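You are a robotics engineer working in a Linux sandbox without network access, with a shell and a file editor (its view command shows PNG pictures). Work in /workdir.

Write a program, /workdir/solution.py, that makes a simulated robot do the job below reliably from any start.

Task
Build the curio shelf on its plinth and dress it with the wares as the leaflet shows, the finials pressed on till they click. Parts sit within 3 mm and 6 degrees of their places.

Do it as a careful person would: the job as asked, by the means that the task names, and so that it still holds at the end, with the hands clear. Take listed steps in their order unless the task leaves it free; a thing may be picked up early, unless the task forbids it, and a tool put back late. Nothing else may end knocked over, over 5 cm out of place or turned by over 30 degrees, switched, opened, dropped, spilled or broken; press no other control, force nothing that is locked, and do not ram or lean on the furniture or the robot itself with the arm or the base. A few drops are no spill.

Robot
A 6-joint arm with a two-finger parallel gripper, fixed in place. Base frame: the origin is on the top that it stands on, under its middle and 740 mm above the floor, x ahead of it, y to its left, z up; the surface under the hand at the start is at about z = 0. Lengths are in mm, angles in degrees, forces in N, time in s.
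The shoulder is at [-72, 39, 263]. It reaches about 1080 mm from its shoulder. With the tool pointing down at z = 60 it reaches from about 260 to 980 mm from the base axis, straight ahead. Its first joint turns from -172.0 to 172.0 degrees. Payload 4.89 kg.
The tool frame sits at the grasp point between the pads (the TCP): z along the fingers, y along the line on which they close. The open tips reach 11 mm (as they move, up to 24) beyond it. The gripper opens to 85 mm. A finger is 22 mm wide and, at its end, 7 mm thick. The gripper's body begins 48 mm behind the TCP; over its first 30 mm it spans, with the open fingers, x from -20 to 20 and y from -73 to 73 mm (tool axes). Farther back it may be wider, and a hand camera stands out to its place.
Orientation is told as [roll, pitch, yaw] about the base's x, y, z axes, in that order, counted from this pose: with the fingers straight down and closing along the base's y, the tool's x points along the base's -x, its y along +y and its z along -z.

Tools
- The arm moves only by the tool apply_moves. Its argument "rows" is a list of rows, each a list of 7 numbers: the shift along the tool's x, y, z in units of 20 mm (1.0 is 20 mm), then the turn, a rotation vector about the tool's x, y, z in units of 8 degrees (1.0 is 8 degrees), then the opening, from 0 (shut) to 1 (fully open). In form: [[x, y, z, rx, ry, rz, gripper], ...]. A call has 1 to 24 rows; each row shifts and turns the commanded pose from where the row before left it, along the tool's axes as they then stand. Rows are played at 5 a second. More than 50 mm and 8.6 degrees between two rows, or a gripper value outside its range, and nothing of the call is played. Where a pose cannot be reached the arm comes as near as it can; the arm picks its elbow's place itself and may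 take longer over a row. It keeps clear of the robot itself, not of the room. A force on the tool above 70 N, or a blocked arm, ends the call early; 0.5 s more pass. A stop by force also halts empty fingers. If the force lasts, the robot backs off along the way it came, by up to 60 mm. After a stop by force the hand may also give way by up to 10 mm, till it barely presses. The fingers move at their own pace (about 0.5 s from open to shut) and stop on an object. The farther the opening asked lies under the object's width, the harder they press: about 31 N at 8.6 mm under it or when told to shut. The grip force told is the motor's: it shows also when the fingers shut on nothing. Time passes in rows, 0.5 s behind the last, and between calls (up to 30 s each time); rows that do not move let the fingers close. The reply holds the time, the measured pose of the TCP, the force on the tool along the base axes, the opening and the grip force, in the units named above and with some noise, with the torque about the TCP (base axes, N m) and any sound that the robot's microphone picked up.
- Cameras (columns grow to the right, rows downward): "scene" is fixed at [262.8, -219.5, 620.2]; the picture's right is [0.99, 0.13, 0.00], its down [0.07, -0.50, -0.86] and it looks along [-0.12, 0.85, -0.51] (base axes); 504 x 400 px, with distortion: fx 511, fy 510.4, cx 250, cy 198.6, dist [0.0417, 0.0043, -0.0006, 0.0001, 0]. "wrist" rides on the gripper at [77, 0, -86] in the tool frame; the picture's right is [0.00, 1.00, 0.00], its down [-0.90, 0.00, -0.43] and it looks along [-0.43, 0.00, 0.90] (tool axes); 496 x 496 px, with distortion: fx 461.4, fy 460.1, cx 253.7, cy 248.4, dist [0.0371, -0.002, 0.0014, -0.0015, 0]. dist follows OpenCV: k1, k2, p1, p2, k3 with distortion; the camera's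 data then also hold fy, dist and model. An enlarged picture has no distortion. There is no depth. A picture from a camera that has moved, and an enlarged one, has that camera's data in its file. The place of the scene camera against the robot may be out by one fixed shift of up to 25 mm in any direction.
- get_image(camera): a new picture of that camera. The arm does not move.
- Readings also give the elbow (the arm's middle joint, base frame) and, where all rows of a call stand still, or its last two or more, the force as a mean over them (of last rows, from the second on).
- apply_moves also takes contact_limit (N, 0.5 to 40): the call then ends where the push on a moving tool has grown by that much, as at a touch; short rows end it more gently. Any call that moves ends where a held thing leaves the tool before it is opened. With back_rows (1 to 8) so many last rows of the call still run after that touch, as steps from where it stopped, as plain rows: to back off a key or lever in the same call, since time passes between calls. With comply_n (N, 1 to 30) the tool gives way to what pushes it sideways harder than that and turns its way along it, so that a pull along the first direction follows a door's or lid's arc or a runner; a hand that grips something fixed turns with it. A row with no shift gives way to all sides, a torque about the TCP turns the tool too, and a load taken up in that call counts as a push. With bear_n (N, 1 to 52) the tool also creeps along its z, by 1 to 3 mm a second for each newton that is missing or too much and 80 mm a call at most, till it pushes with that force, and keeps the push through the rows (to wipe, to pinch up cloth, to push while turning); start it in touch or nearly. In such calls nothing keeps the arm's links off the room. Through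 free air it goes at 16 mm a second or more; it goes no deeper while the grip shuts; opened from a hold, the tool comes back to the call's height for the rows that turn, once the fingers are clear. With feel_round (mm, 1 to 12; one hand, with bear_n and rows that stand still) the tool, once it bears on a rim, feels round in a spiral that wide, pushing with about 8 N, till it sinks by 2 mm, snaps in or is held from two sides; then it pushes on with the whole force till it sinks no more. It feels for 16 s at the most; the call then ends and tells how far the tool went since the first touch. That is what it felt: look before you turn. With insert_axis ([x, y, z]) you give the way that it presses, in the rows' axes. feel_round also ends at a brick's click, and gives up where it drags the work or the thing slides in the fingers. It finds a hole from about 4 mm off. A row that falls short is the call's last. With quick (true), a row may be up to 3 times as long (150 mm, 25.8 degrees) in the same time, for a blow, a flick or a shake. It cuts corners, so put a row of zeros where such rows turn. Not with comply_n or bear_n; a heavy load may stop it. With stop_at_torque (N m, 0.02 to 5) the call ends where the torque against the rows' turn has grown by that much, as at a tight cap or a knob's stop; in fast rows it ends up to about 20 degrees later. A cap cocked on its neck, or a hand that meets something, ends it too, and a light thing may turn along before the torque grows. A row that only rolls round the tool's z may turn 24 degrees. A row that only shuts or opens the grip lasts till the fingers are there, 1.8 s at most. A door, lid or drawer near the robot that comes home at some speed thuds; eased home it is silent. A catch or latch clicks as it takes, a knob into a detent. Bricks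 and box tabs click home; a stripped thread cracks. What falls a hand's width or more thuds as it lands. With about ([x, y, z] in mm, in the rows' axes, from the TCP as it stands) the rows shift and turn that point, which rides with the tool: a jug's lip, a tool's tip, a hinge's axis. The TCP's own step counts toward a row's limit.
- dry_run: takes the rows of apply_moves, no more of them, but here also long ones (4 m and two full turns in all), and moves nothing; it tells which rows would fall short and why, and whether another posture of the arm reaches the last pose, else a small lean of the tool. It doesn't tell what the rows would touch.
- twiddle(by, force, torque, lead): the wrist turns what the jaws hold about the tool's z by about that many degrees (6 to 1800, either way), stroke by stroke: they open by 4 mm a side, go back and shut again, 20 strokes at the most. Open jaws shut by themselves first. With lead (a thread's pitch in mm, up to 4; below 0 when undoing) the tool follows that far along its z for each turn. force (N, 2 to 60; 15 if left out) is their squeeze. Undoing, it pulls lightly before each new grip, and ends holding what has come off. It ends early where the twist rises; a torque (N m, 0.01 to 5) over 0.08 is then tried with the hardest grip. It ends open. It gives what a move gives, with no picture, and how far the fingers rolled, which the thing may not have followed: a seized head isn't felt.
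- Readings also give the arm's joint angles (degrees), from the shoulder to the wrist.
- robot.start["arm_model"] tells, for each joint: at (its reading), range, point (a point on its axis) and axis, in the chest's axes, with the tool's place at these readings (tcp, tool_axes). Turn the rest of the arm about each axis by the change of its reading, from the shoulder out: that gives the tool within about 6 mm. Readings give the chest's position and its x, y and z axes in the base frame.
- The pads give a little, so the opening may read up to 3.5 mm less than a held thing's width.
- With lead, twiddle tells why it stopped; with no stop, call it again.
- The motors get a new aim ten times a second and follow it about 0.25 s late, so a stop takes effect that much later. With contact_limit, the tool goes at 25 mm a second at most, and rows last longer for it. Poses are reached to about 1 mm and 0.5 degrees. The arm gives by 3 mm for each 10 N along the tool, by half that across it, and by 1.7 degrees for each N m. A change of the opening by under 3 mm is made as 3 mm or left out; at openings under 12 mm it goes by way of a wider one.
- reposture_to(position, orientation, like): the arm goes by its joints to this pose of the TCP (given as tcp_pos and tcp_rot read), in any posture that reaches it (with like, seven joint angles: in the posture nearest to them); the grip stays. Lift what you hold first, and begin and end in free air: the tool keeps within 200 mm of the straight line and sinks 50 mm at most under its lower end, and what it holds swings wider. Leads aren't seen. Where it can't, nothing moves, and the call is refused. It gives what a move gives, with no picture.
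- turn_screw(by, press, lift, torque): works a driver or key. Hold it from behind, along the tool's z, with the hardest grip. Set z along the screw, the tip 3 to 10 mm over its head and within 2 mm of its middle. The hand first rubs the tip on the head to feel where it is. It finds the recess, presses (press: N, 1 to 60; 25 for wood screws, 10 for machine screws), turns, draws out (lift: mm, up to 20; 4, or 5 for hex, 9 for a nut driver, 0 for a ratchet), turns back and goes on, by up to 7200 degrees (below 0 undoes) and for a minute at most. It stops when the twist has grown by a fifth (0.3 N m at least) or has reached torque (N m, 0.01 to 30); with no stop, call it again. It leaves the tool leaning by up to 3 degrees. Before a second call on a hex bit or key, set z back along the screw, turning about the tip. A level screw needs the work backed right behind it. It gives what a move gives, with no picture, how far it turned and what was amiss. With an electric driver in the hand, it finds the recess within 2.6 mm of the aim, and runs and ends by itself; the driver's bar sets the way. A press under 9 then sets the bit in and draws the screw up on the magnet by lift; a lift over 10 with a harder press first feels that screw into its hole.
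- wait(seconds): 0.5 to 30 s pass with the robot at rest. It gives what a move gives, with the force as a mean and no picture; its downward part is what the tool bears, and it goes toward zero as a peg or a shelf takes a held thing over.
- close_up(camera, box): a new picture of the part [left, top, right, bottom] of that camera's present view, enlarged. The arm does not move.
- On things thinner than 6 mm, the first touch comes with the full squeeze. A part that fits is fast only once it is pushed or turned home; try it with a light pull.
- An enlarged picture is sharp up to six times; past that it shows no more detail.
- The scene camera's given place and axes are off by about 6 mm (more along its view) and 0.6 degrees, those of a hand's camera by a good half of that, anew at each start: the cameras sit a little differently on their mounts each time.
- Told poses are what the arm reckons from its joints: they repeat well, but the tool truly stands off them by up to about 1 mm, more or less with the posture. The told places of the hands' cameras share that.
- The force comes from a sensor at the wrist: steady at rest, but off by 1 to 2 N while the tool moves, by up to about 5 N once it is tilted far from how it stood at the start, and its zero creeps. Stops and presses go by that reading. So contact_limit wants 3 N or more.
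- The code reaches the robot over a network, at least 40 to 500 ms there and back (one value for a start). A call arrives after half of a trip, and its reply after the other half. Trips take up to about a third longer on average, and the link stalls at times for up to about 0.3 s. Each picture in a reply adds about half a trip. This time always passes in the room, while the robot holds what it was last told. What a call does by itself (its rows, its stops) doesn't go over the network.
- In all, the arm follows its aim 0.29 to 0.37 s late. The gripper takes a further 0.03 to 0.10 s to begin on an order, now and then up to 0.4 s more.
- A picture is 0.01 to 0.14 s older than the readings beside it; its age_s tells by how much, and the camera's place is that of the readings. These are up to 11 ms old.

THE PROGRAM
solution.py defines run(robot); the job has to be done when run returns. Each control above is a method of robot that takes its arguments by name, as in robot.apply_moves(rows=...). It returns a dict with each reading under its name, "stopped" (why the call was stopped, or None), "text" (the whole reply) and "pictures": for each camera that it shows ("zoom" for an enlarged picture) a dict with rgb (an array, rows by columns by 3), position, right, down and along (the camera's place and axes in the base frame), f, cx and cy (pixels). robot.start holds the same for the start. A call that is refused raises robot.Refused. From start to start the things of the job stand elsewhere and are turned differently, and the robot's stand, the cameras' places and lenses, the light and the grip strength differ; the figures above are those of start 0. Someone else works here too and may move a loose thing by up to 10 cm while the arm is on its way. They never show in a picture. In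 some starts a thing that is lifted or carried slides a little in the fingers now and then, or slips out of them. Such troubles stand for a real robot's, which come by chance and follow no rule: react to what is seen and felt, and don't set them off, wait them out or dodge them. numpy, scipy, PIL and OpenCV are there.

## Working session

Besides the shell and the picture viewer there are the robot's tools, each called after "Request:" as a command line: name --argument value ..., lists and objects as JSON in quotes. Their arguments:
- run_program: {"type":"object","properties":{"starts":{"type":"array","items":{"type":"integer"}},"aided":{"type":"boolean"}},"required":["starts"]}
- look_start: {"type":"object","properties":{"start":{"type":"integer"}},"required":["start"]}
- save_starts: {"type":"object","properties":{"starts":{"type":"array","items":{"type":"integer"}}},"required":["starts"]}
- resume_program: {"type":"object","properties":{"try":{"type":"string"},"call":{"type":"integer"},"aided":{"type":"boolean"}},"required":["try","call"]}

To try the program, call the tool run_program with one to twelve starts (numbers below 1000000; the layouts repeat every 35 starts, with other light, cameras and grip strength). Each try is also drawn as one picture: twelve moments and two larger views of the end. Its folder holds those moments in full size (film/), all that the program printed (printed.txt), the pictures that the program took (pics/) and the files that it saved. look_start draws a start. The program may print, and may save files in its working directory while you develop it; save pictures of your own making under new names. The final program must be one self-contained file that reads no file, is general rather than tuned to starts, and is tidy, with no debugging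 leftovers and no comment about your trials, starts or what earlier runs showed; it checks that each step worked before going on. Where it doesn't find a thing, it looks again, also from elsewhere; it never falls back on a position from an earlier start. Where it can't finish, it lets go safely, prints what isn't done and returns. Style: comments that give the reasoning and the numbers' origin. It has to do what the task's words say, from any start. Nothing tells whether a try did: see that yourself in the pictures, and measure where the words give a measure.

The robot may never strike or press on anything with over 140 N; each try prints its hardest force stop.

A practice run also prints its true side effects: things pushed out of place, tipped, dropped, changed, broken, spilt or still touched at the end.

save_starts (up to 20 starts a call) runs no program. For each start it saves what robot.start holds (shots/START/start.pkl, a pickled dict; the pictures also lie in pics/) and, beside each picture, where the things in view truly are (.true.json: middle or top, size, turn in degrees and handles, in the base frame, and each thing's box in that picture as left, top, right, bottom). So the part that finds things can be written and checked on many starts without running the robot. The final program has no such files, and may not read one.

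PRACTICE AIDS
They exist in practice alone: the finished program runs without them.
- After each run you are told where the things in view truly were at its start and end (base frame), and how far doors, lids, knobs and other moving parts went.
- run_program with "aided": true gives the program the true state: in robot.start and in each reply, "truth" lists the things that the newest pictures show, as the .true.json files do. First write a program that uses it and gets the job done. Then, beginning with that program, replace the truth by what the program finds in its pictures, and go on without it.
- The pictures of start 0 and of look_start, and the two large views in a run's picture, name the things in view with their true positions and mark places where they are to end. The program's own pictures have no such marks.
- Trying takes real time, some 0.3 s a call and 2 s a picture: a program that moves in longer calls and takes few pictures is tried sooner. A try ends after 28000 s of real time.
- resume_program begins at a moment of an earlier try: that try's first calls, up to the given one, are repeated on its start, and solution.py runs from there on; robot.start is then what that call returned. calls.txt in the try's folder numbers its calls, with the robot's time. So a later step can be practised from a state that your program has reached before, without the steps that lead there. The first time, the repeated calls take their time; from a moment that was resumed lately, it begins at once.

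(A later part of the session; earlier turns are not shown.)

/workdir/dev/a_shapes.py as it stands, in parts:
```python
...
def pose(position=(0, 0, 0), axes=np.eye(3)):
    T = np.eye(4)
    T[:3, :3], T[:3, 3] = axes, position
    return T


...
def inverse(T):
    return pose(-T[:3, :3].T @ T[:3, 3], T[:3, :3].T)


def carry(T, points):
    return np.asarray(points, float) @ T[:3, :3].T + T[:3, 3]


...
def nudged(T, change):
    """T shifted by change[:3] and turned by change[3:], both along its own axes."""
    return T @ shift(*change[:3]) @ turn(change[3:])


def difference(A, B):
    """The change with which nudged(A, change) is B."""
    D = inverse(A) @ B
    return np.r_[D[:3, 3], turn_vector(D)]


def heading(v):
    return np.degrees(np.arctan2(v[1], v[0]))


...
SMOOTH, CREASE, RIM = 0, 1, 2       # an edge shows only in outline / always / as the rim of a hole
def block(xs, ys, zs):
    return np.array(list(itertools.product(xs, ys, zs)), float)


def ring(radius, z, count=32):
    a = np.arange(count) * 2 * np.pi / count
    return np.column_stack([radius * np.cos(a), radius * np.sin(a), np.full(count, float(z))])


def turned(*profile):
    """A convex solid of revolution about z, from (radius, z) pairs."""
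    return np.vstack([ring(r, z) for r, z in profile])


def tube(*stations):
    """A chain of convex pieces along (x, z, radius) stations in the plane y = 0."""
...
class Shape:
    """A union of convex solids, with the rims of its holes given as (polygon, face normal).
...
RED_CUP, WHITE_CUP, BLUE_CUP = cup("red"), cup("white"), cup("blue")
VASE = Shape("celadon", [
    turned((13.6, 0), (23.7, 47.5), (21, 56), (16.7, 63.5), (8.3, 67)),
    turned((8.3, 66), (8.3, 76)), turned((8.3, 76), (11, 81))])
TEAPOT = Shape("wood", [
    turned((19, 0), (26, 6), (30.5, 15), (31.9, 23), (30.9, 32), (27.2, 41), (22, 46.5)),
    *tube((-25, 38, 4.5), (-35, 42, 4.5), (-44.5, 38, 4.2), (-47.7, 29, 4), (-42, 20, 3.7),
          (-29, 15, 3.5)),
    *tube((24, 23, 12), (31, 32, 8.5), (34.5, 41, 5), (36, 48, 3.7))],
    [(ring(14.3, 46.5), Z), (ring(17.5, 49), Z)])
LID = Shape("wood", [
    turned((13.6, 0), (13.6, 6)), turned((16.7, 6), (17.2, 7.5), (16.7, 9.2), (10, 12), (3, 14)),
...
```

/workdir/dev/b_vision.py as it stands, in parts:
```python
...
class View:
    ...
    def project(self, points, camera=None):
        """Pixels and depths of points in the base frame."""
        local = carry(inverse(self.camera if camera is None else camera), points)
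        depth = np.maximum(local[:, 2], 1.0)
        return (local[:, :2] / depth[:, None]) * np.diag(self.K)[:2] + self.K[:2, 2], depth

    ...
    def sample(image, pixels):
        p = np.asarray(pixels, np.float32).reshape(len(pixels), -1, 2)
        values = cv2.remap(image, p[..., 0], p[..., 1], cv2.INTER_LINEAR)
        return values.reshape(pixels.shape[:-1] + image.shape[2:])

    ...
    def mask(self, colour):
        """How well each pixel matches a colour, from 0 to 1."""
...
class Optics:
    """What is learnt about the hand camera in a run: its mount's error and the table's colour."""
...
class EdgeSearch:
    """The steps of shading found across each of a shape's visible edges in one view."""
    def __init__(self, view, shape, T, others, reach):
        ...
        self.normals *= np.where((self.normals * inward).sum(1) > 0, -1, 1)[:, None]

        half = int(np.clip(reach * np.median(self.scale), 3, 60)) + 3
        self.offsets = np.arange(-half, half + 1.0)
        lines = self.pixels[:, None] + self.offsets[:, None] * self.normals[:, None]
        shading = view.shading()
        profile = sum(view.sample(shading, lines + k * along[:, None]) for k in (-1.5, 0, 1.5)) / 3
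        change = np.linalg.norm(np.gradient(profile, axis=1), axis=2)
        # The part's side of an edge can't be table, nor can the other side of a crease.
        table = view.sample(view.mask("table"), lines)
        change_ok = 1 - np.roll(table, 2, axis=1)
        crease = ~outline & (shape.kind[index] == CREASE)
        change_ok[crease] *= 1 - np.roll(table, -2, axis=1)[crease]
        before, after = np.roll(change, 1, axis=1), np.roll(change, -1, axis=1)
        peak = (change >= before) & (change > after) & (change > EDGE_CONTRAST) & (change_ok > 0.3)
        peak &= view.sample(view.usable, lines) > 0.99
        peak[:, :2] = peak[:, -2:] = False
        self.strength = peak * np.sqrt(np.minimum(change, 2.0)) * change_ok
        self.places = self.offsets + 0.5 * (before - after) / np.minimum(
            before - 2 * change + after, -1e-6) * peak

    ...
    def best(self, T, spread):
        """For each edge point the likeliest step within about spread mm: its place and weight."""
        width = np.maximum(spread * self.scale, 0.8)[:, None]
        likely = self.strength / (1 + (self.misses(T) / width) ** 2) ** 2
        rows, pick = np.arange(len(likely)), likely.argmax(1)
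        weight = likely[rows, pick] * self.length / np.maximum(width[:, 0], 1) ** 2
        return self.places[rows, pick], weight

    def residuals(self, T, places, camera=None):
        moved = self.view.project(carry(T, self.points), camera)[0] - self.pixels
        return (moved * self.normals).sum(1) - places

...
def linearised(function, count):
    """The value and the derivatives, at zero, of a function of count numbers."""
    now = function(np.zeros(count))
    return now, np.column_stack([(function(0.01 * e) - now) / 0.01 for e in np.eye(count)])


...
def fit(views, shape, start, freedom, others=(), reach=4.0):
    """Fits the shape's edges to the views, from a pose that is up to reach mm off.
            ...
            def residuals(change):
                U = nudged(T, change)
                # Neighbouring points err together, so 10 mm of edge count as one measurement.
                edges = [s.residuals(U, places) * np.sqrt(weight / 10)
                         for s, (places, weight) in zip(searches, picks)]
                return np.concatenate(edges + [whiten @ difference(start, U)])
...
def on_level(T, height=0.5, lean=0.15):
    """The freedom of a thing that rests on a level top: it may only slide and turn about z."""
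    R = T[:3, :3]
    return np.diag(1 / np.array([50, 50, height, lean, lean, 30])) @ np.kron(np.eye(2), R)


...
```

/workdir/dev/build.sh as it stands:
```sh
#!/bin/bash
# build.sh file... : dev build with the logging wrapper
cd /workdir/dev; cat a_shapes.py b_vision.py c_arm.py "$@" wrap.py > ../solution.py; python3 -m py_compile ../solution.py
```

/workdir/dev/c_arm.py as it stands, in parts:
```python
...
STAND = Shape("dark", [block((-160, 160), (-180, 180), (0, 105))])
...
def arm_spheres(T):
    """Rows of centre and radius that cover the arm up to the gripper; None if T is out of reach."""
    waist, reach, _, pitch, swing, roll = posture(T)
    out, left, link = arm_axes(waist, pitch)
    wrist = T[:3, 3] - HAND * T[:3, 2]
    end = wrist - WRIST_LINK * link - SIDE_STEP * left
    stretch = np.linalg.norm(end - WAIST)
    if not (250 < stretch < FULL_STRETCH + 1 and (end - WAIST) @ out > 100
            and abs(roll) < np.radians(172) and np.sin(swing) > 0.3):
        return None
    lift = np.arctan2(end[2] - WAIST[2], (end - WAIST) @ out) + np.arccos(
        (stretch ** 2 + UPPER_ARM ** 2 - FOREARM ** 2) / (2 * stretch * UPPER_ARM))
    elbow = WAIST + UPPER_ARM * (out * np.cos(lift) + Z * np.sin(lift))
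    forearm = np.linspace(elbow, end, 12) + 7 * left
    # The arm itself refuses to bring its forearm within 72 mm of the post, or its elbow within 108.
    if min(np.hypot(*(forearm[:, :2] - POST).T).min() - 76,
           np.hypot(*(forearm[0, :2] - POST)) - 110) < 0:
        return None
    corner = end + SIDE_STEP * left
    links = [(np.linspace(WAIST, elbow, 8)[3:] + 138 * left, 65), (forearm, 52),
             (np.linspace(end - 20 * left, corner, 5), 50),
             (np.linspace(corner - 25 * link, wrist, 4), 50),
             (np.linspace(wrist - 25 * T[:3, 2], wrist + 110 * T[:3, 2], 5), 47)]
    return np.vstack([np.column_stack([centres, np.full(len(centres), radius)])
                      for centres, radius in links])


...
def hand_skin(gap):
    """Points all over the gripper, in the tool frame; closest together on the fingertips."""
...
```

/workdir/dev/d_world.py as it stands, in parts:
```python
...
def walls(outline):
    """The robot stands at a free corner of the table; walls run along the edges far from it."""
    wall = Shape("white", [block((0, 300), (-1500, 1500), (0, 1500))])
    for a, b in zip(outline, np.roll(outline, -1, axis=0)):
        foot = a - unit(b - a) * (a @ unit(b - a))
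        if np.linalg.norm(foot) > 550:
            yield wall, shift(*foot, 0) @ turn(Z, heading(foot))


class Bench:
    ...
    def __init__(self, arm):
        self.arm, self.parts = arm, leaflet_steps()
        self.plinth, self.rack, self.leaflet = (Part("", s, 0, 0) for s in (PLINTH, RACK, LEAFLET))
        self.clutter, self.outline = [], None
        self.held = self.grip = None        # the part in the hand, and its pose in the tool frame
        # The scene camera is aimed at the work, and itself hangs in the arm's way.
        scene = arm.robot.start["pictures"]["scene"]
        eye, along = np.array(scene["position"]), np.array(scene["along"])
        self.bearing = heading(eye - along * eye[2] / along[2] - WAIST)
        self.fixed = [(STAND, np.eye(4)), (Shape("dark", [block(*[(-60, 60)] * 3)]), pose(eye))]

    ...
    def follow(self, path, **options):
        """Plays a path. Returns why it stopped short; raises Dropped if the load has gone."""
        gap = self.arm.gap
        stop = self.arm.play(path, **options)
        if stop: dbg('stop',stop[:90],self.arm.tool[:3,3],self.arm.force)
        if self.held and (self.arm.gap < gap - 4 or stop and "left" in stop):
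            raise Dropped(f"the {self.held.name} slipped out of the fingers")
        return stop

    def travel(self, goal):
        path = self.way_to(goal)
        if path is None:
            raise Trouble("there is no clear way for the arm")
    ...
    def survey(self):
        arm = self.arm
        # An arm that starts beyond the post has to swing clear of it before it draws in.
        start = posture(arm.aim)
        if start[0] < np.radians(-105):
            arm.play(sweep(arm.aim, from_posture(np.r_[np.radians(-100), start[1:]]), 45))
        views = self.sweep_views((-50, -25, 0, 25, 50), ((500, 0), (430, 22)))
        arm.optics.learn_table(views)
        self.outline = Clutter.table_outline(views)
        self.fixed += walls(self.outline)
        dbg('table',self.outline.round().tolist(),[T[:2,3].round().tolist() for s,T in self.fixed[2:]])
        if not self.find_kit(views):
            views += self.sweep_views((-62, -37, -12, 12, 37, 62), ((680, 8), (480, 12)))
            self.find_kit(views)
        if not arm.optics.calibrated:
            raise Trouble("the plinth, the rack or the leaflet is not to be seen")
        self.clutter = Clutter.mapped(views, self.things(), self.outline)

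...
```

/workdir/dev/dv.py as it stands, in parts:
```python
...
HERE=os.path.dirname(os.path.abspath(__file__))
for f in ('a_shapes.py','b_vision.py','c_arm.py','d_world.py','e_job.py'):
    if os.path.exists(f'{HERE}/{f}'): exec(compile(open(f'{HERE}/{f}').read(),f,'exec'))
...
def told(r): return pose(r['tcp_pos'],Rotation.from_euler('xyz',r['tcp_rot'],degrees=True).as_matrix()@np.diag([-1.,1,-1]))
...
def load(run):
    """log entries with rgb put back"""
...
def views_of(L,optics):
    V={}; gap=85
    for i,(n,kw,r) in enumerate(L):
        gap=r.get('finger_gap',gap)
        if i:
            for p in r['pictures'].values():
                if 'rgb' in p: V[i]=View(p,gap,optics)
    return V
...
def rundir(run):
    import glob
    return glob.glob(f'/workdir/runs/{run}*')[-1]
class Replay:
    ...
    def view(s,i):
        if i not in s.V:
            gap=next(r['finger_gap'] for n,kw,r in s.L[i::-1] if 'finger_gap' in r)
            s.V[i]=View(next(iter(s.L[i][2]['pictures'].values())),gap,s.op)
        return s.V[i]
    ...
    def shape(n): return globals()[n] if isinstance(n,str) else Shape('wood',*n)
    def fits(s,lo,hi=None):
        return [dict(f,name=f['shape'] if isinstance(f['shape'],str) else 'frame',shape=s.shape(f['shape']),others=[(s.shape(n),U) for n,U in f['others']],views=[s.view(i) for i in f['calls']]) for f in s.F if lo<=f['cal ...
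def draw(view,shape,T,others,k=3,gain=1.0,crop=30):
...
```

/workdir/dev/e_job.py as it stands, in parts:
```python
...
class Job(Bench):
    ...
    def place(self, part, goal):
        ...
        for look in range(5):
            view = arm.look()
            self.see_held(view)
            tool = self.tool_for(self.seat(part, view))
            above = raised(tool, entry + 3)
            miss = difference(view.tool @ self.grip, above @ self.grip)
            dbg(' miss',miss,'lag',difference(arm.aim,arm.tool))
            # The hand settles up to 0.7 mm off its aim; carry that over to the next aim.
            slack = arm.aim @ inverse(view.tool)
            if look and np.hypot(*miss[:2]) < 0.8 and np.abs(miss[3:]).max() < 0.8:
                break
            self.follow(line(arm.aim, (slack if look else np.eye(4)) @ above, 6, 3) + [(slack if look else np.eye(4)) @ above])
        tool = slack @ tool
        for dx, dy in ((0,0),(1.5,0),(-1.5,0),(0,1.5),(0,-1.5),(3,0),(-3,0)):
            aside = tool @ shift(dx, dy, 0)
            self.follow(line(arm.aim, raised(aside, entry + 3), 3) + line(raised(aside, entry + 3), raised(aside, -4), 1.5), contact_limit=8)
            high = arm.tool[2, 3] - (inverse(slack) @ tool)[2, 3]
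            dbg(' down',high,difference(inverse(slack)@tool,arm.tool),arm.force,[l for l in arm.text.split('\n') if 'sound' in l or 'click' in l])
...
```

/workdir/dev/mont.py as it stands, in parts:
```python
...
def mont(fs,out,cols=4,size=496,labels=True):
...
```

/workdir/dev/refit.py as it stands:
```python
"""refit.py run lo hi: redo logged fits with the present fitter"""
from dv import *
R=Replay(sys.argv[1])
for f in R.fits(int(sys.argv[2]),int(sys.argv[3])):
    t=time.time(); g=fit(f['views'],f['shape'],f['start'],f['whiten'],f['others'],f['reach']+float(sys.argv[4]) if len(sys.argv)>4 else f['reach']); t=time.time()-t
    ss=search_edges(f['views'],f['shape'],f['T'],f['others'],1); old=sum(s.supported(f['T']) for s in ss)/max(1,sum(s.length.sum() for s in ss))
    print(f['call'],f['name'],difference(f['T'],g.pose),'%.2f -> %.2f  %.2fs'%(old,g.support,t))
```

View /workdir/v/a.png

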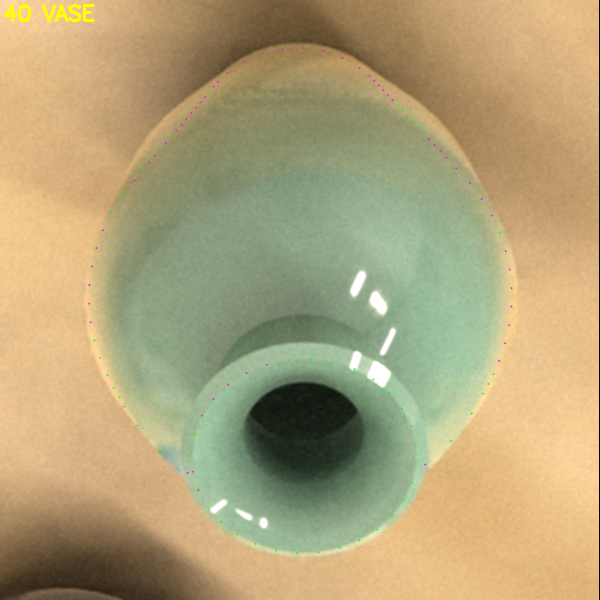

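```bash
cd /workdir/dev; python3 - <<'E'
s=open('b_vision.py').read()
old=s[s.index("        # The part's side of an edge can't be table"):s.index("        before, after = np.roll(change")]
s=s.replace(old,'''        # The part's side of an edge can't be table, nor can the other side of a crease. Glaze
        # mirrors the table at a grazing angle, so the test is made 2 mm in.
        table, inset = view.mask("table"), np.maximum(2 * self.scale, 2)[:, None] * self.normals
        change_ok = 1 - view.sample(table, lines - inset[:, None])
        crease = ~outline & (shape.kind[index] == CREASE)
        change_ok[crease] *= 1 - view.sample(table, lines + inset[:, None] / 2)[crease]
''')
open('b_vision.py','w').write(s)
E
python3 refit.py 016 32 55;  python3 - <<'E'
from dv import *
L=pickle.load(open(rundir('012')+'/log.pkl','rb'))
for n,kw,r in L[-1:]:
    T=told(r); print(r['tcp_pos'],r['tcp_rot'],r['stopped'],carry(T,hand_skin(85))[:,0].max(),(arm_spheres(T)[:,0]+arm_spheres(T)[:,3]).max())
E
```

```text
32 TOP_BOARD [-0.  0.  0. -0. -0.  0.] 0.96 -> 0.96  0.06s
32 TOP_BOARD [ 0.  0.  0. -0.  0. -0.] 0.91 -> 0.92  0.03s
34 LONG_BOARD [-0. -0.  0.  0. -0. -0.] 0.85 -> 0.85  0.05s
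34 LONG_BOARD [-0. -0. -0.  0. -0.  0.] 0.73 -> 0.73  0.03s
36 SHORT_BOARD [ 0.  0. -0.  0.  0.  0.] 0.97 -> 0.96  0.05s
36 SHORT_BOARD [ 0.  0.  0.  0.  0. -0.] 0.62 -> 0.62  0.03s
38 TEAPOT [-0.03 -0.01 -0.01 -0.01  0.    6.62] 0.75 -> 0.76  0.05s
38 TEAPOT [-0.12  0.25  0.05  0.01  0.    6.93] 0.27 -> 0.26  0.03s
40 VASE [ 0.05 -0.09  0.04 -0.01 -0.01  3.28] 0.53 -> 0.52  0.04s
42 RED_CUP [-0.01 -0.    0.01 -0.    0.    0.41] 0.94 -> 0.96  0.06s
45 WHITE_CUP [-0.01  0.    0.08  0.   -0.   -1.79] 0.92 -> 0.98  0.04s
47 BLUE_CUP [-0.28 -0.21 -0.16 -0.    0.02  1.58] 0.94 -> 0.95  0.05s
49 LID [0. 0. 0. 0. 0. 0.] 0.90 -> 0.91  0.04s
51 FINIAL [-0.    0.01  0.    0.04 -0.   -0.  ] 0.90 -> 0.93  0.05s
51 FINIAL [ 0.    0.    0.    0.05  0.   -0.  ] 0.33 -> 0.34  0.04s
53 FINIAL [ 0.    0.29  0.01  1.   -0.   -0.  ] 0.45 -> 0.45  0.05s
53 FINIAL [-0.   -0.02 -0.   -0.15 -0.    0.  ] 0.89 -> 0.89  0.04s
55 MEDIUM [-0.  0.  0.  0. -0.  0.] 0.96 -> 0.96  0.05s
[619.2, -367.7, 429.6] [-0.2, 8.2, -32.9] stopped in row 10: the arm was blocked (hand on something outside); the commanded pose is now the measured one 692.2185103219746 698.6803868833108
```

```bash
cd /workdir/dev; grep teapot ../runs/01[3456]*/trace.txt | cut -c1-140; python3 - <<'E'
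from dv import *
R=Replay('016'); ims=[]
for f in R.fits(38,40):
    g=fit(f['views'],f['shape'],f['start'],f['whiten'],f['others'],f['reach'])
    if g.support>.4:
        ims.append(draw(f['views'][0],f['shape'],g.pose,f['others'],k=2)); print(heading(g.pose[:3,0]),heading(f['T'][:3,0]),heading(f['start'][:3,0]))
        if f['name']=='TEAPOT': ims.append(draw(f['views'][0],f['shape'],f['T'],f['others'],k=2))
mont(ims,'../v/a.png',3,660)
E
```

```text
../runs/013_start27/trace.txt:[38] find teapot [ 111. -509.] 0.64 close [ 111.47 -508.34    0.4 ] 141.36 0.80 0.9620259 442.24
../runs/014_start27/trace.txt:[38] find teapot [ 111. -509.] 0.65 close [ 111.3  -508.09    0.34] 141.29 0.79 0.97076374 442.39
../runs/015_start27/trace.txt:[38] find teapot [ 111. -509.] 0.63 close [ 111.46 -508.43    0.55] 141.38 0.78 0.9612817 442.21
../runs/016_start27/trace.txt:[38] find teapot [ 111. -509.] 0.65 close [ 111.31 -508.31    0.12] 134.69 0.75 0.96762574 446.16
141.31063970883943 134.68611929107232 140.4308496656409
0.5861709646458492 -2.6977668350125343 -1.2414424225927767
```

View /workdir/v/a.png

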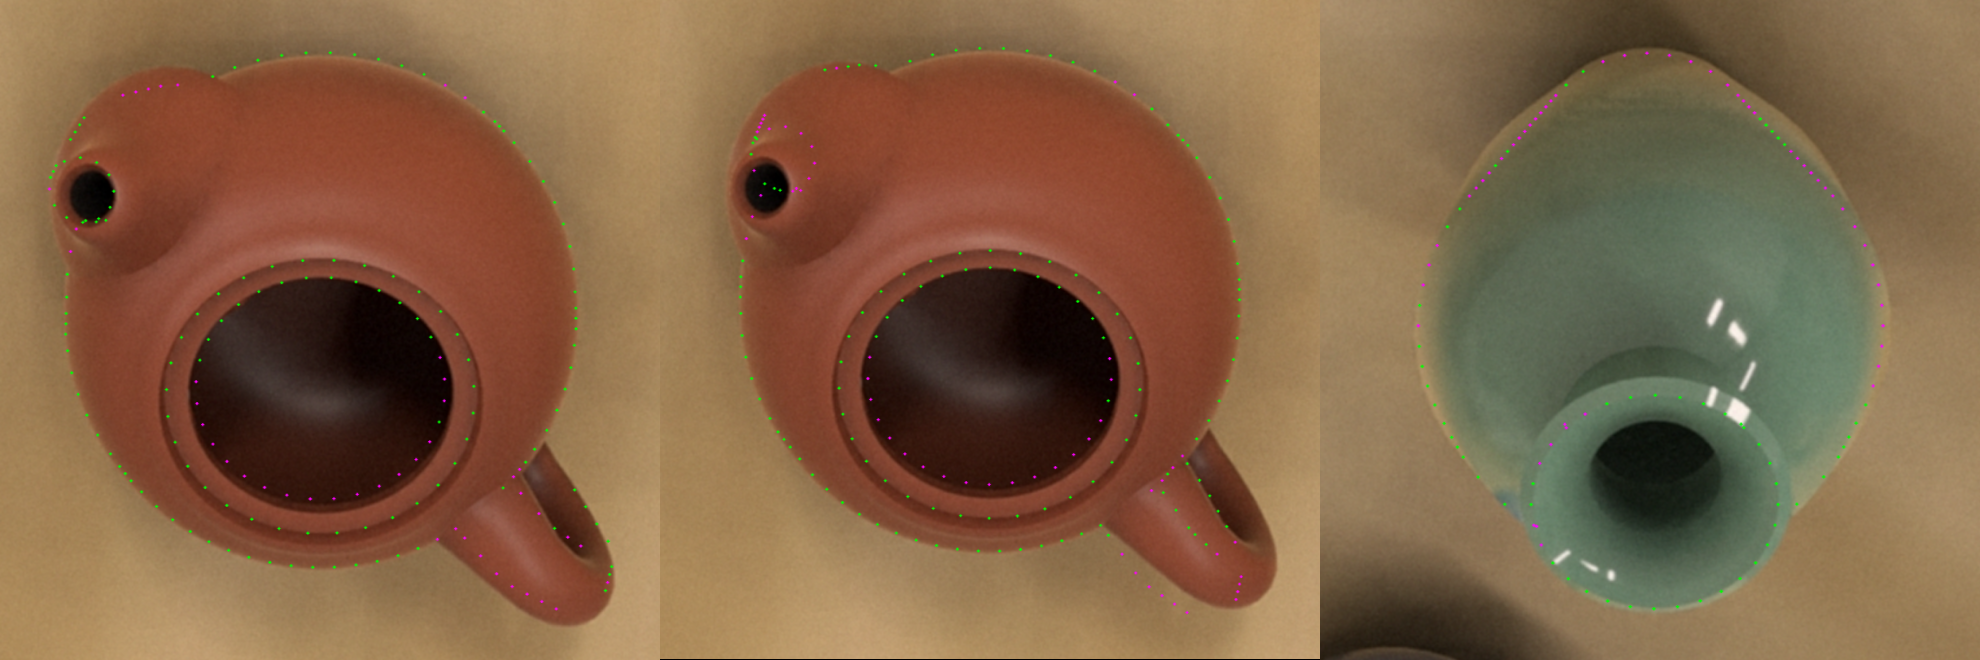

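```bash
cd /workdir/dev; cat > shapefit.py <<'E'
from dv import *
import re
from scipy.spatial import cKDTree
def data(run):
    L=load(run); op=Optics(); W=pickle.load(open(f'../runs/{run}/world.pkl','rb')); op.mount_error=W['mount']; op.table=W['table']; op.calibrated=True
    V=views_of(L,op); S={}
    for l in open(f'../runs/{run}/trace.txt'):
        m=re.match(r'\[(\d+)\] shot (.*)',l)
        if m: S.setdefault(m[2],[]).append(V[int(m[1])])
    return W,S
def obs(names,extra=()):
    O=[]
    for run in ('011_start27','011_start24'):
        W,S=data(run)
        for n in names: O+=[[v,W['poses'][n]] for v in S[n]]
    for run,name in extra:
        R=Replay(run); best={}
        for f in R.fits(0,9999):
            if f['name']==name and len(f['views'])==1 and (f['call'] not in best): best[f['call']]=[f['views'][0],f['T']]
        O+=best.values()
    return O
def optimise(make,theta,O,sigma,colour,iters=8,yaw_sd=30):
    theta=np.array(theta,float); th0=theta.copy(); n=len(theta)
    verts=lambda th: np.vstack(make(th)[0]+[r for r,_ in make(th)[1]])
    for it in range(iters):
        sh=Shape(colour,*make(theta)); V0=verts(theta); dV=np.array([verts(theta+.01*e)-V0 for e in np.eye(n)])/.01
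        tree=cKDTree(V0); H=np.diag(1/np.broadcast_to(sigma,n)**2); g=H@(theta-th0); sup=[]
        for o in O:
            v,T=o; f=fit([v],sh,T,np.diag(1/np.array([50,50,.3,.1,.1,yaw_sd]))@np.kron(np.eye(2),T[:3,:3]),(),2 if it==0 else 1); o[1]=T=f.pose; sup.append(f.support)
            s=EdgeSearch(v,sh,T,(),3.0); pl,w=s.best(T,1.5 if it<iters/2 else .6); w=w/max(w.mean(),1e-9)*.2
            d,i=tree.query(s.points,4); k=1/(d+.05)**2; k/=k.sum(1,keepdims=True); dP=(dV[:,i]*k[None,...,None]).sum(2)
            J=np.column_stack([((v.project(carry(T,s.points+.01*dp))[0]-s.pixels)*s.normals).sum(1)/.01 for dp in dP])
            r,Jp=linearised(lambda c:s.residuals(nudged(T,c),pl),6)
            sw=np.sqrt(w)/s.scale/.3; J,Jp,r=J*sw[:,None],Jp*sw[:,None],r*sw
            Hp=Jp.T@Jp+(lambda W:W.T@W)(on_level(T,.15,.1)); A=J.T@Jp@np.linalg.inv(Hp)
            H=H+J.T@J-A@Jp.T@J; g=g+J.T@r-A@Jp.T@r
        theta-=np.clip(np.linalg.solve(H,g),-1,1)
        if it in(0,iters-1): print(it,np.mean(sup).round(3),np.round(sup,2))
    return theta
def show(sh,O,out='../v/a.png',n=12):
    mont([draw(v,sh,fit([v],sh,T,on_level(T),(),1).pose,(),k=2,crop=10) for v,T in O[:n]],out,4,480)
if __name__=='__main__':
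  if sys.argv[1]=='teapot':
    zs=(0,6,15,23,32,41,46.5)
    def make(t):
        h=t[7:28].reshape(7,3); s=t[28:43].reshape(5,3)
        return [turned(*zip(t[:7],zs)),*tube(*h),*tube(*s)],[(ring(t[43],t[44]),Z),(ring(t[45],t[46]),Z),(ring(t[47],t[48])+t[49]*X,Z)]
    th=[19,26,30.5,31.9,30.9,27.2,22, -25,38,4.5,-35,42,4.5,-43,39.5,4.4,-47.5,33,4.2,-46.5,26,4,-40,19,3.7,-29,15,3.5, 24,21,12,30,27,10.5,33,34,7.5,34.5,41,5,36,48,3.7, 14.8,46,17.5,49,2.6,48.5,36]
    O=obs(['teapot'],[('015','TEAPOT')]); t=optimise(make,th,O,1.5,'wood',10); print(t.round(1).tolist()); print([round(heading(T[:3,0]),1) for v,T in O]); show(Shape('wood',*make(t)),O)
  if sys.argv[1]=='vase':
    def make(t):
        return [turned((t[0],0),(t[1],12),(t[2],25),(t[3],38),(t[4],t[5]),(t[6],56),(t[7],63),(t[8],t[9])),turned((t[10],66),(t[10],t[11])),turned((t[10],t[11]),(t[12],t[13]),(t[14],81))],[]
    th=[13.6,17,20,22.5,23.7,47.5,21,16.7,8.3,67,8.3,76,11.5,79.5,10.8]
    O=obs(['vase'],[('015','VASE'),('016','VASE')]); t=optimise(make,th,O,1.5,'celadon',10); print(t.round(1).tolist()); show(Shape('celadon',*make(t)),O)
E
python3 shapefit.py teapot
```

```text
0 0.681 [0.76 0.62 0.67 0.87 0.59 0.61 0.56 0.62 0.83]
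9 0.806 [0.81 0.73 0.8  0.91 0.82 0.75 0.69 0.81 0.92]
[19.5, 26.0, 30.7, 32.3, 31.0, 27.2, 22.5, -26.4, 38.3, 6.1, -35.4, 43.5, 5.0, -43.9, 41.6, 4.3, -48.0, 33.6, 4.0, -46.8, 24.5, 3.9, -40.6, 16.9, 4.0, -30.4, 13.6, 5.2, 24.2, 21.6, 10.1, 31.0, 29.2, 10.5, 31.6, 34.7, 7.6, 34.2, 40.8, 4.7, 36.5, 47.3, 2.9, 14.8, 45.8, 17.8, 48.4, 2.5, 48.7, 35.1]
[np.float64(142.5), np.float64(139.9), np.float64(140.2), np.float64(141.0), np.float64(162.1), np.float64(162.8), np.float64(168.4), np.float64(165.6), np.float64(140.9)]
```

View /workdir/v/a.png

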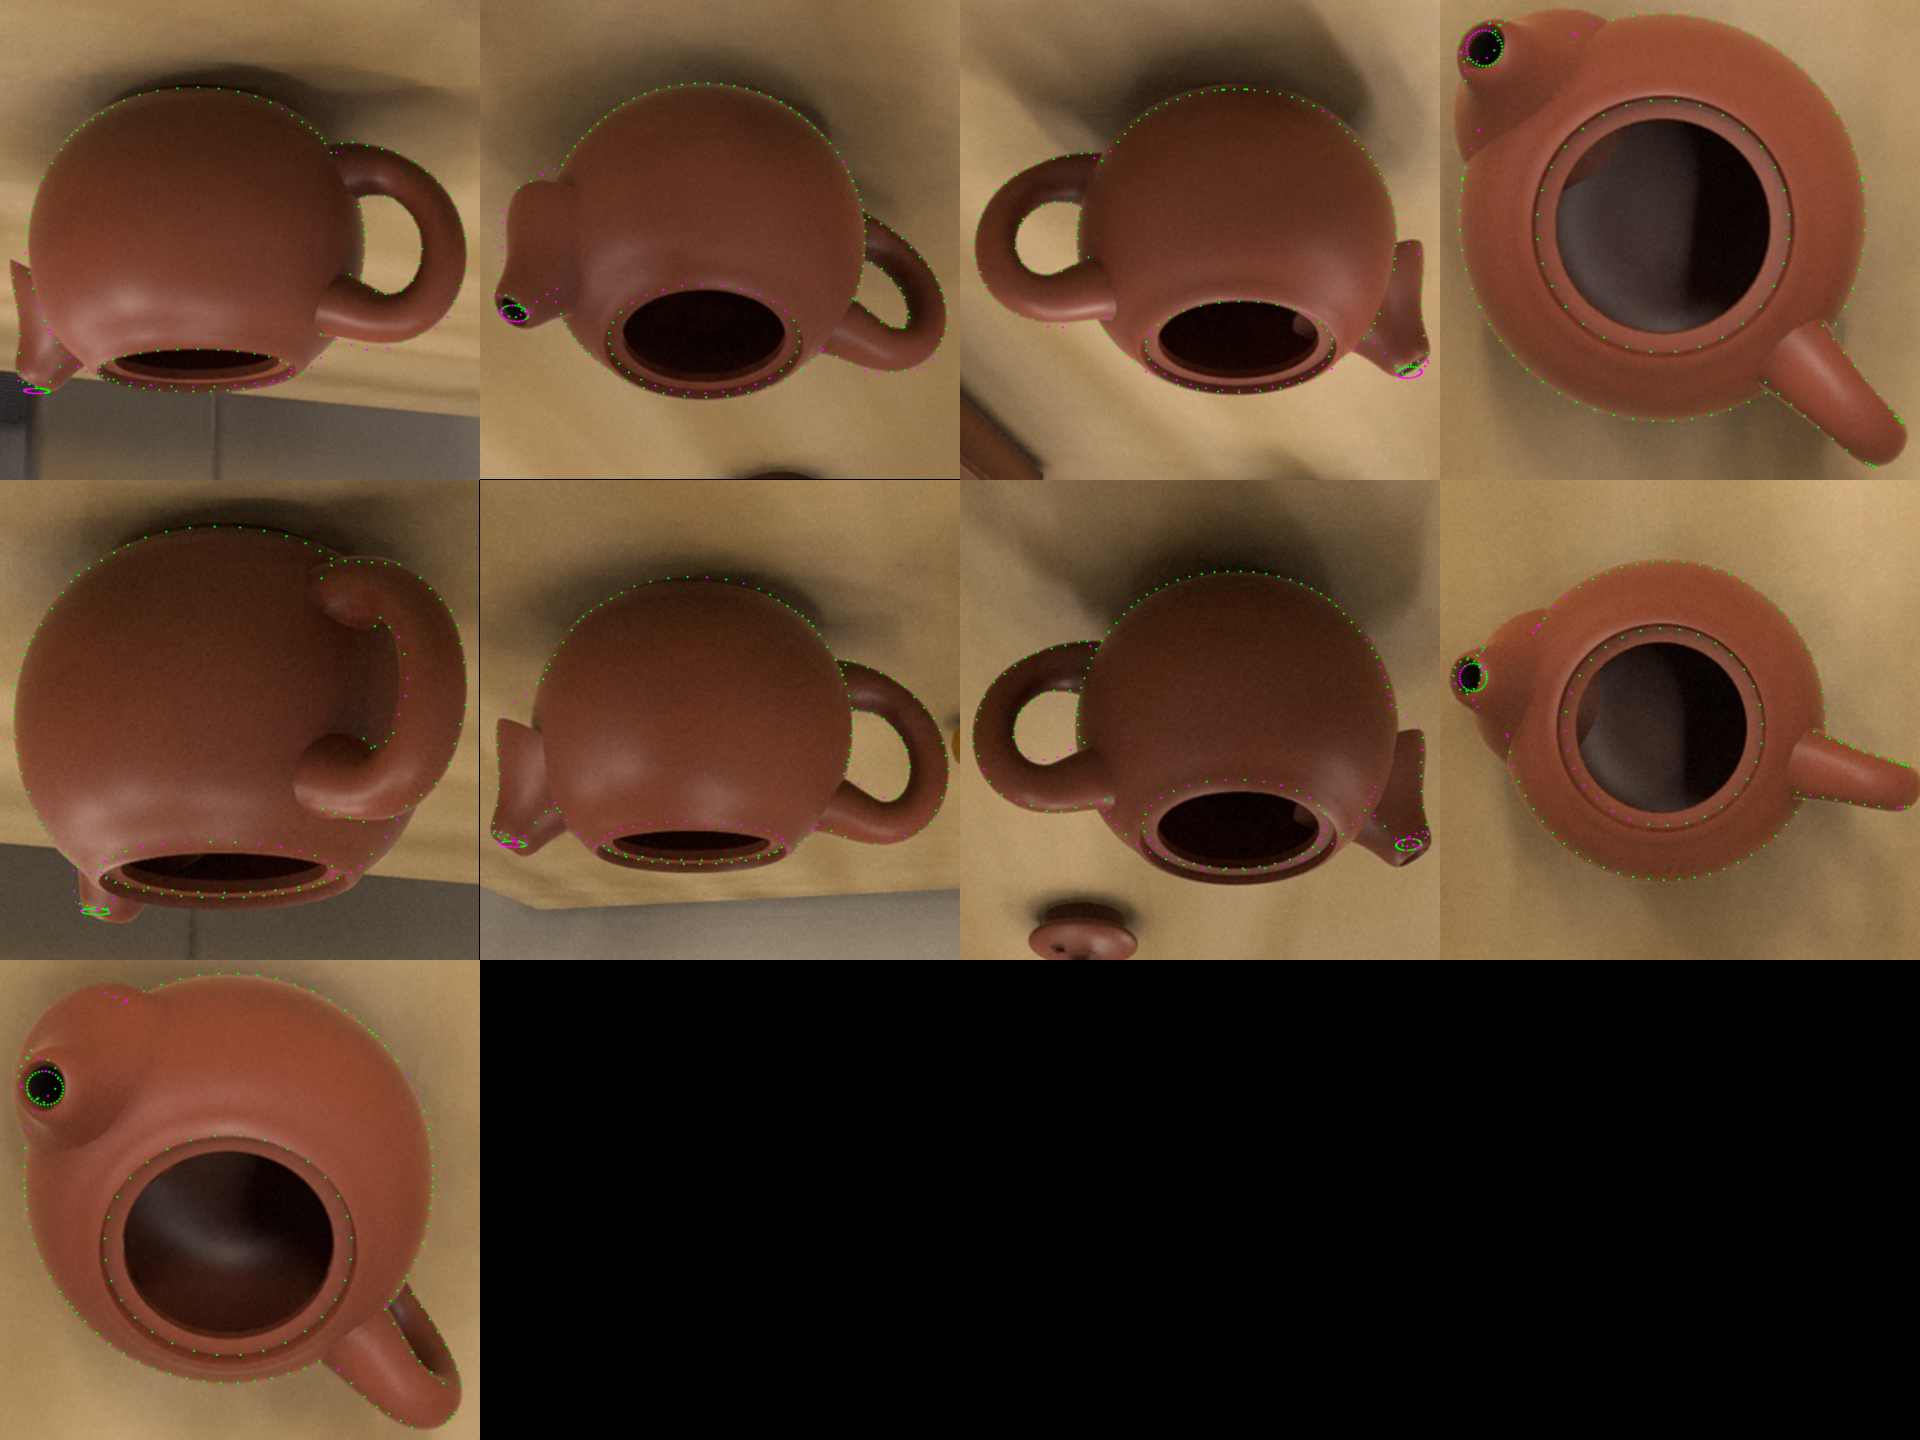

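```bash
cd /workdir/dev; python3 - <<'E'
import json,collections
S=collections.defaultdict(collections.Counter)
for s in range(35):
    for c in ('scene','wrist'):
        for t in json.load(open(f'../shots/{s}/pics/000_{c}.true.json'))['things']: S[t['name']][tuple(t['size'])]+=1
for k,v in S.items(): print(k,dict(v))
E
python3 - <<'E'
s=open('/workdir/dev/shapefit.py').read()
s=s.replace("[50,50,.3,.1,.1,yaw_sd]","[50,50,1,.1,.1,yaw_sd]").replace("on_level(T,.15,.1)","on_level(T,.7,.1)").replace("on_level(T),(),1)","on_level(T,1),(),1)")
s=s.replace("zs=(0,6,15,23,32,41,46.5)","zs=(0,6,15,23,32,41)")
s=s.replace("turned(*zip(t[:7],zs))","turned(*zip(t[:7],zs+(t[44],)))").replace("s=t[28:43].reshape(5,3)","s=t[28:43].reshape(5,3)[:4]").replace(",(ring(t[47],t[48])+t[49]*X,Z)","")
a=s.index("    th=[19,26"); b=s.index("\n",a)
s=s[:a]+"    th=[19.5,26,30.7,32.3,31,27.2,22.5,-26.4,38.3,5,-35.4,42.5,4.7,-43.9,41,4.3,-48,33.6,4,-46.8,24.5,3.9,-40.6,16.9,4,-30.4,13.6,5, 25.5,25,12.5,27,33,10,31,42,6,35,48,3.7,0,0,0, 14.8,46.5,17.8,49,2.6,48.5,36]"+s[b:]
s=s.replace("4,480)","5,380)").replace("[round(heading(T[:3,0]),1) for v,T in O]","np.array([(heading(T[:3,0]),T[2,3]) for v,T in O]).T")
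open('/workdir/dev/shapefit.py','w').write(s)
E
python3 shapefit.py teapot; cp ../v/a.png ../v/b.png; python3 shapefit.py vase; python3 -c "
import cv2,numpy as np
cv2.imwrite('../v/a.png',np.vstack([cv2.imread('../v/b.png'),cv2.imread('../v/a.png')]))"
```

```text
shelf plinth {(290.0, 84.0, 22.0): 70}
medium upright {(10.0, 58.0, 78.0): 134}
tallest upright {(10.0, 58.0, 128.0): 66}
short upright {(10.0, 58.0, 58.0): 134}
tall upright {(10.0, 58.0, 108.0): 68}
long shelf board {(180.0, 58.0, 10.0): 70}
short shelf board {(130.0, 58.0, 10.0): 70}
top shelf board {(224.0, 58.0, 18.0): 70}
show cup {(48.0, 48.0, 28.0): 204}
bud vase {(48.0, 46.0, 81.0): 68}
show teapot {(91.0, 63.0, 50.0): 68}
show teapot lid {(34.0, 34.0, 27.0): 70}
brass finial {(15.0, 15.0, 23.0): 20}
curio shelf leaflet {(420.0, 183.0, 270.0): 2}
0 0.75 [0.79 0.77 0.78 0.83 0.72 0.64 0.57 0.81 0.83]
9 0.855 [0.84 0.79 0.85 0.96 0.78 0.64 0.91 0.98 0.94]
[20.2, 26.6, 30.8, 32.1, 30.7, 27.0, 21.4, -26.6, 38.7, 6.2, -36.0, 43.3, 4.9, -43.7, 41.3, 4.3, -47.7, 33.6, 4.0, -46.6, 24.2, 3.9, -40.6, 16.5, 4.0, -30.2, 13.1, 5.4, 26.4, 26.8, 13.9, 27.9, 33.3, 11.6, 31.7, 41.4, 7.0, 35.6, 47.5, 3.6, 0.0, 0.0, 0.0, 15.1, 46.5, 17.7, 48.3, 2.6, 48.5, 36.0]
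[[141.8  140.36 140.5  141.12 161.53 163.84 167.93 165.72 141.22]
 [  1.01   0.8    0.54   1.63   1.     0.83   2.52   5.33  -0.19]]
0 0.64 [0.93 0.86 0.73 0.52 0.51 0.29 0.61 0.67 0.66]
9 0.759 [0.89 0.95 0.72 0.84 0.8  0.32 0.72 0.82 0.78]
[13.2, 15.4, 20.2, 22.9, 24.1, 48.4, 21.6, 18.4, 9.5, 68.3, 8.7, 76.6, 11.9, 81.7, 11.7]
```

View /workdir/v/a.png

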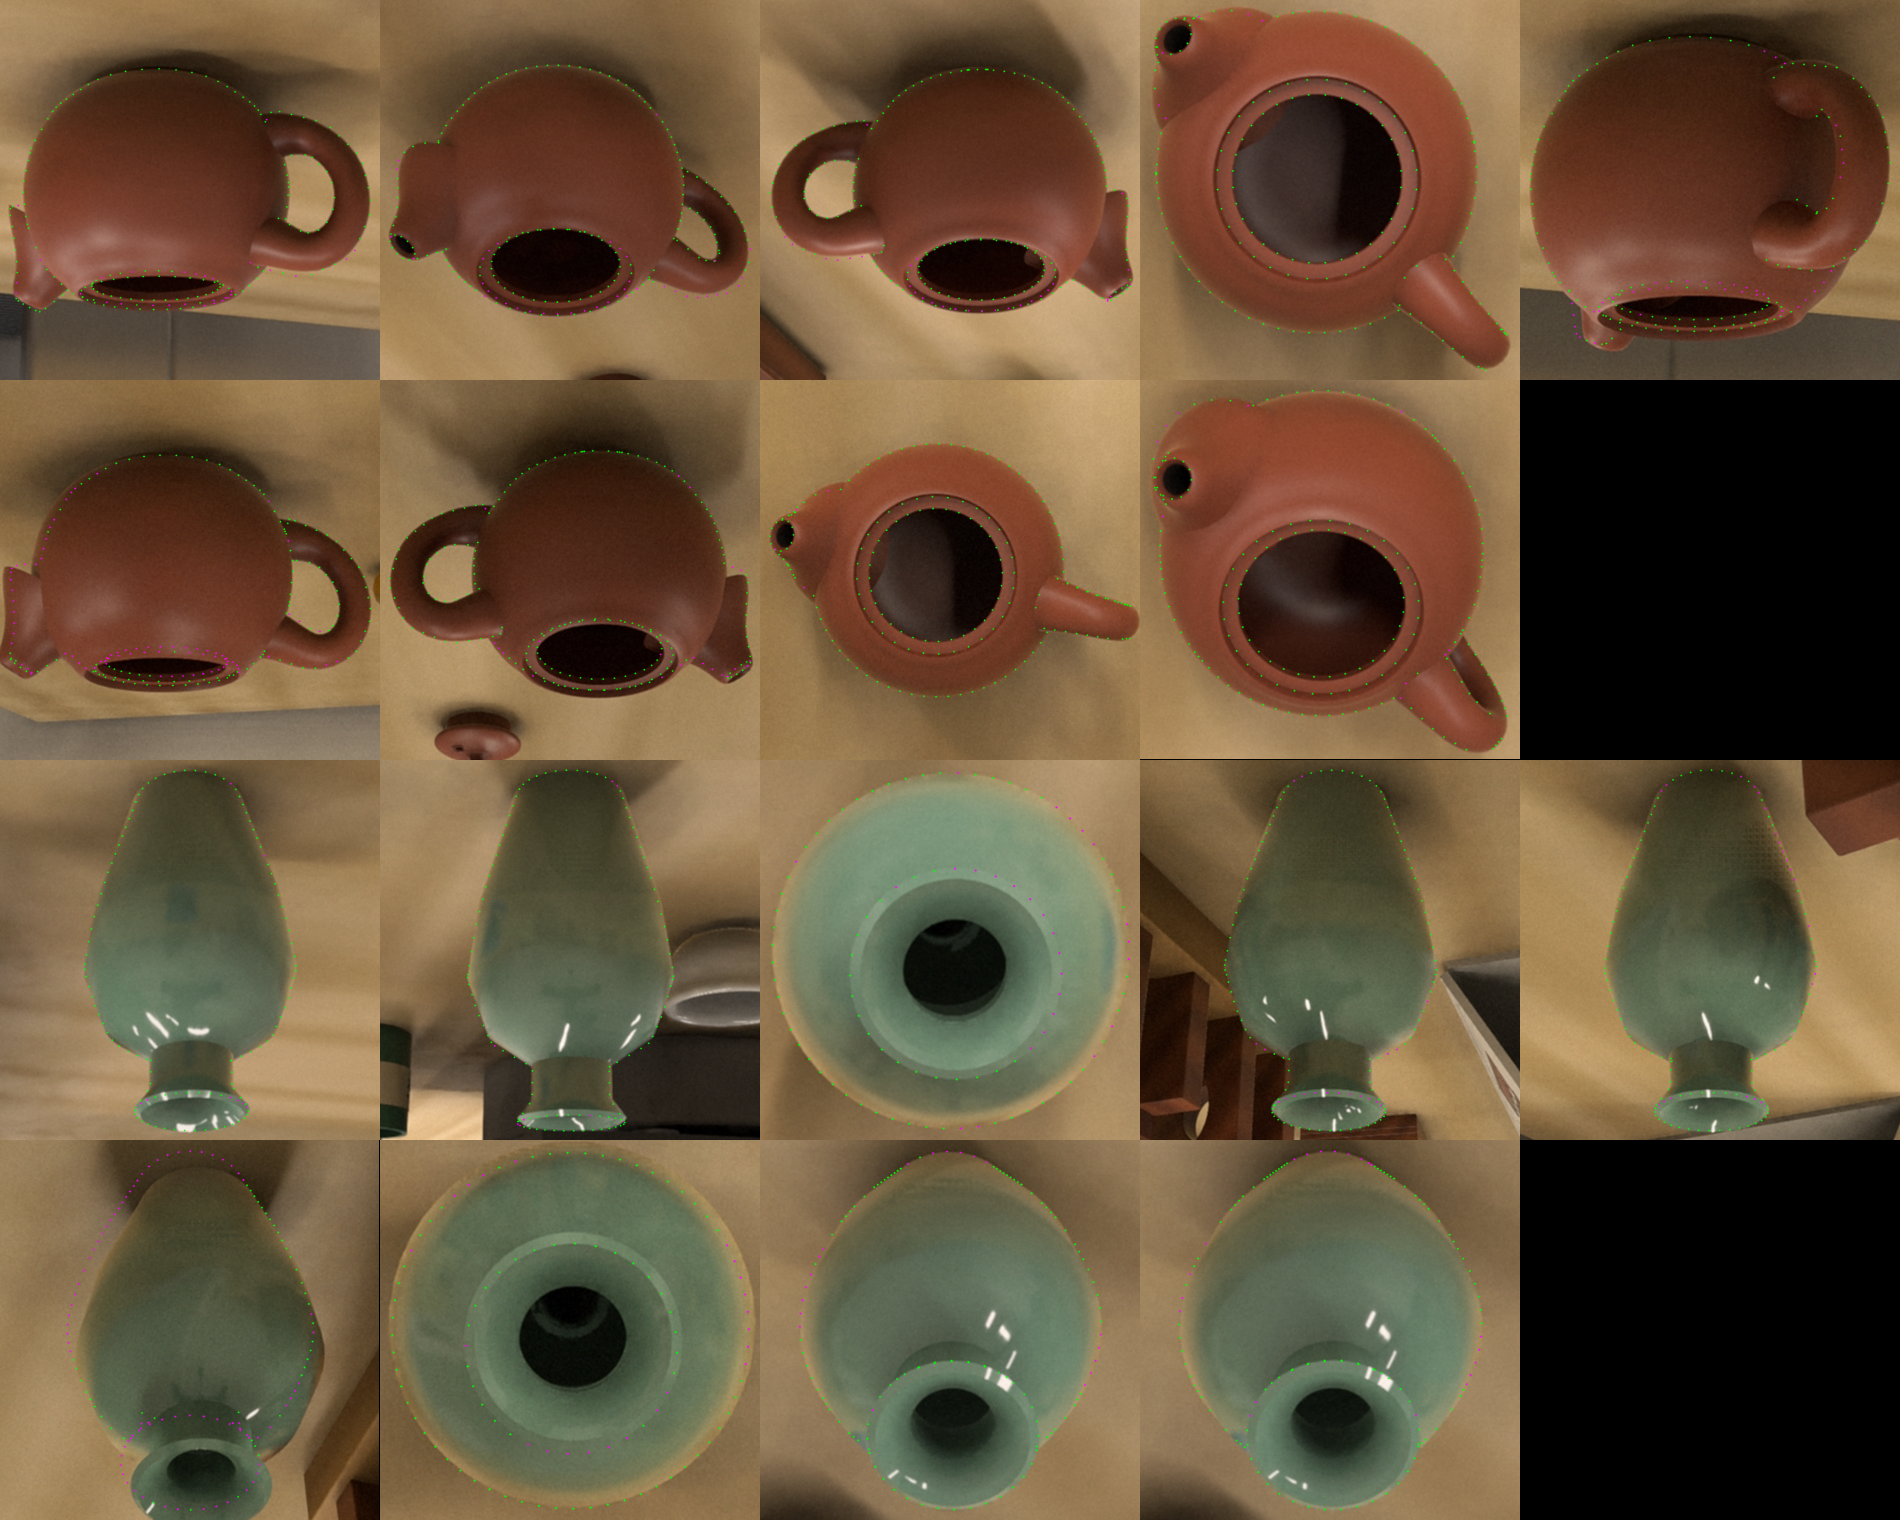

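```bash
cd /workdir/dev; python3 - <<'E'
s=open('a_shapes.py').read()
a=s.index('VASE = Shape('); b=s.index('LID = Shape(')
s=s[:a]+'''VASE = Shape("celadon", [
    turned((13.2, 0), (20.2, 25), (24, 48.4), (21.6, 56), (18.2, 63), (9.3, 68)),
    turned((8.7, 66), (8.7, 76.5)), turned((8.7, 76.5), (11.8, 81))])
TEAPOT = Shape("wood", [
    turned((19.8, 0), (26.3, 6), (30.7, 15), (31.9, 23), (30.7, 32), (27, 41), (21.6, 46.5)),
    *tube((-26.6, 38.7, 5.5), (-36, 43, 4.8), (-43.7, 41.3, 4.3), (-47.7, 33.6, 4),
          (-46.6, 24.2, 3.9), (-40.6, 16.5, 4), (-30.2, 13.1, 5.2)),
    *tube((26.4, 26.8, 13.7), (27.9, 33.3, 11.5), (31.7, 41.4, 7), (35.6, 47.5, 3.6))],
    [(ring(15, 46.5), Z), (ring(17.7, 48.6), Z)])
'''+s[b:]
open('a_shapes.py','w').write(s)
s=open('c_arm.py').read()
s=s.replace("np.radians(172)","np.radians(168)")
s=s.replace('''            if stop:
                return stop
        return None
''','''            if stop:
                return stop
        # Rows are relative, so small errors in the aim would add up. In free air the hand rests
        # within 0.7 mm of the true aim: move the reckoning halfway there.
        if np.linalg.norm(self.force) < 3:
            self.aim = nudged(self.aim, 0.5 * difference(self.aim, self.tool))
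        return None
''')
open('c_arm.py','w').write(s)
s=open('d_world.py').read()
s=s.replace('''        self.fixed = [(STAND, np.eye(4)), (Shape("dark", [block(*[(-60, 60)] * 3)]), pose(eye))]''','''        self.fixed = [(STAND, np.eye(4))]''')
s=s.replace("The scene camera is aimed at the work, and itself hangs in the arm's way.","The scene camera is aimed at the work.")
s=s.replace("block((0, 300), (-1500, 1500), (0, 1500))","block((10, 300), (-1500, 1500), (0, 1500))").replace("self.fixed[2:]","self.fixed[1:]")
open('d_world.py','w').write(s)
s=open('e_job.py').read()
s=s.replace('''            slack = arm.aim @ inverse(view.tool)
''','''            slack = np.eye(4)
''')
open('e_job.py','w').write(s)
E
./build.sh d_world.py e_job.py
```

```text
(no output)
```

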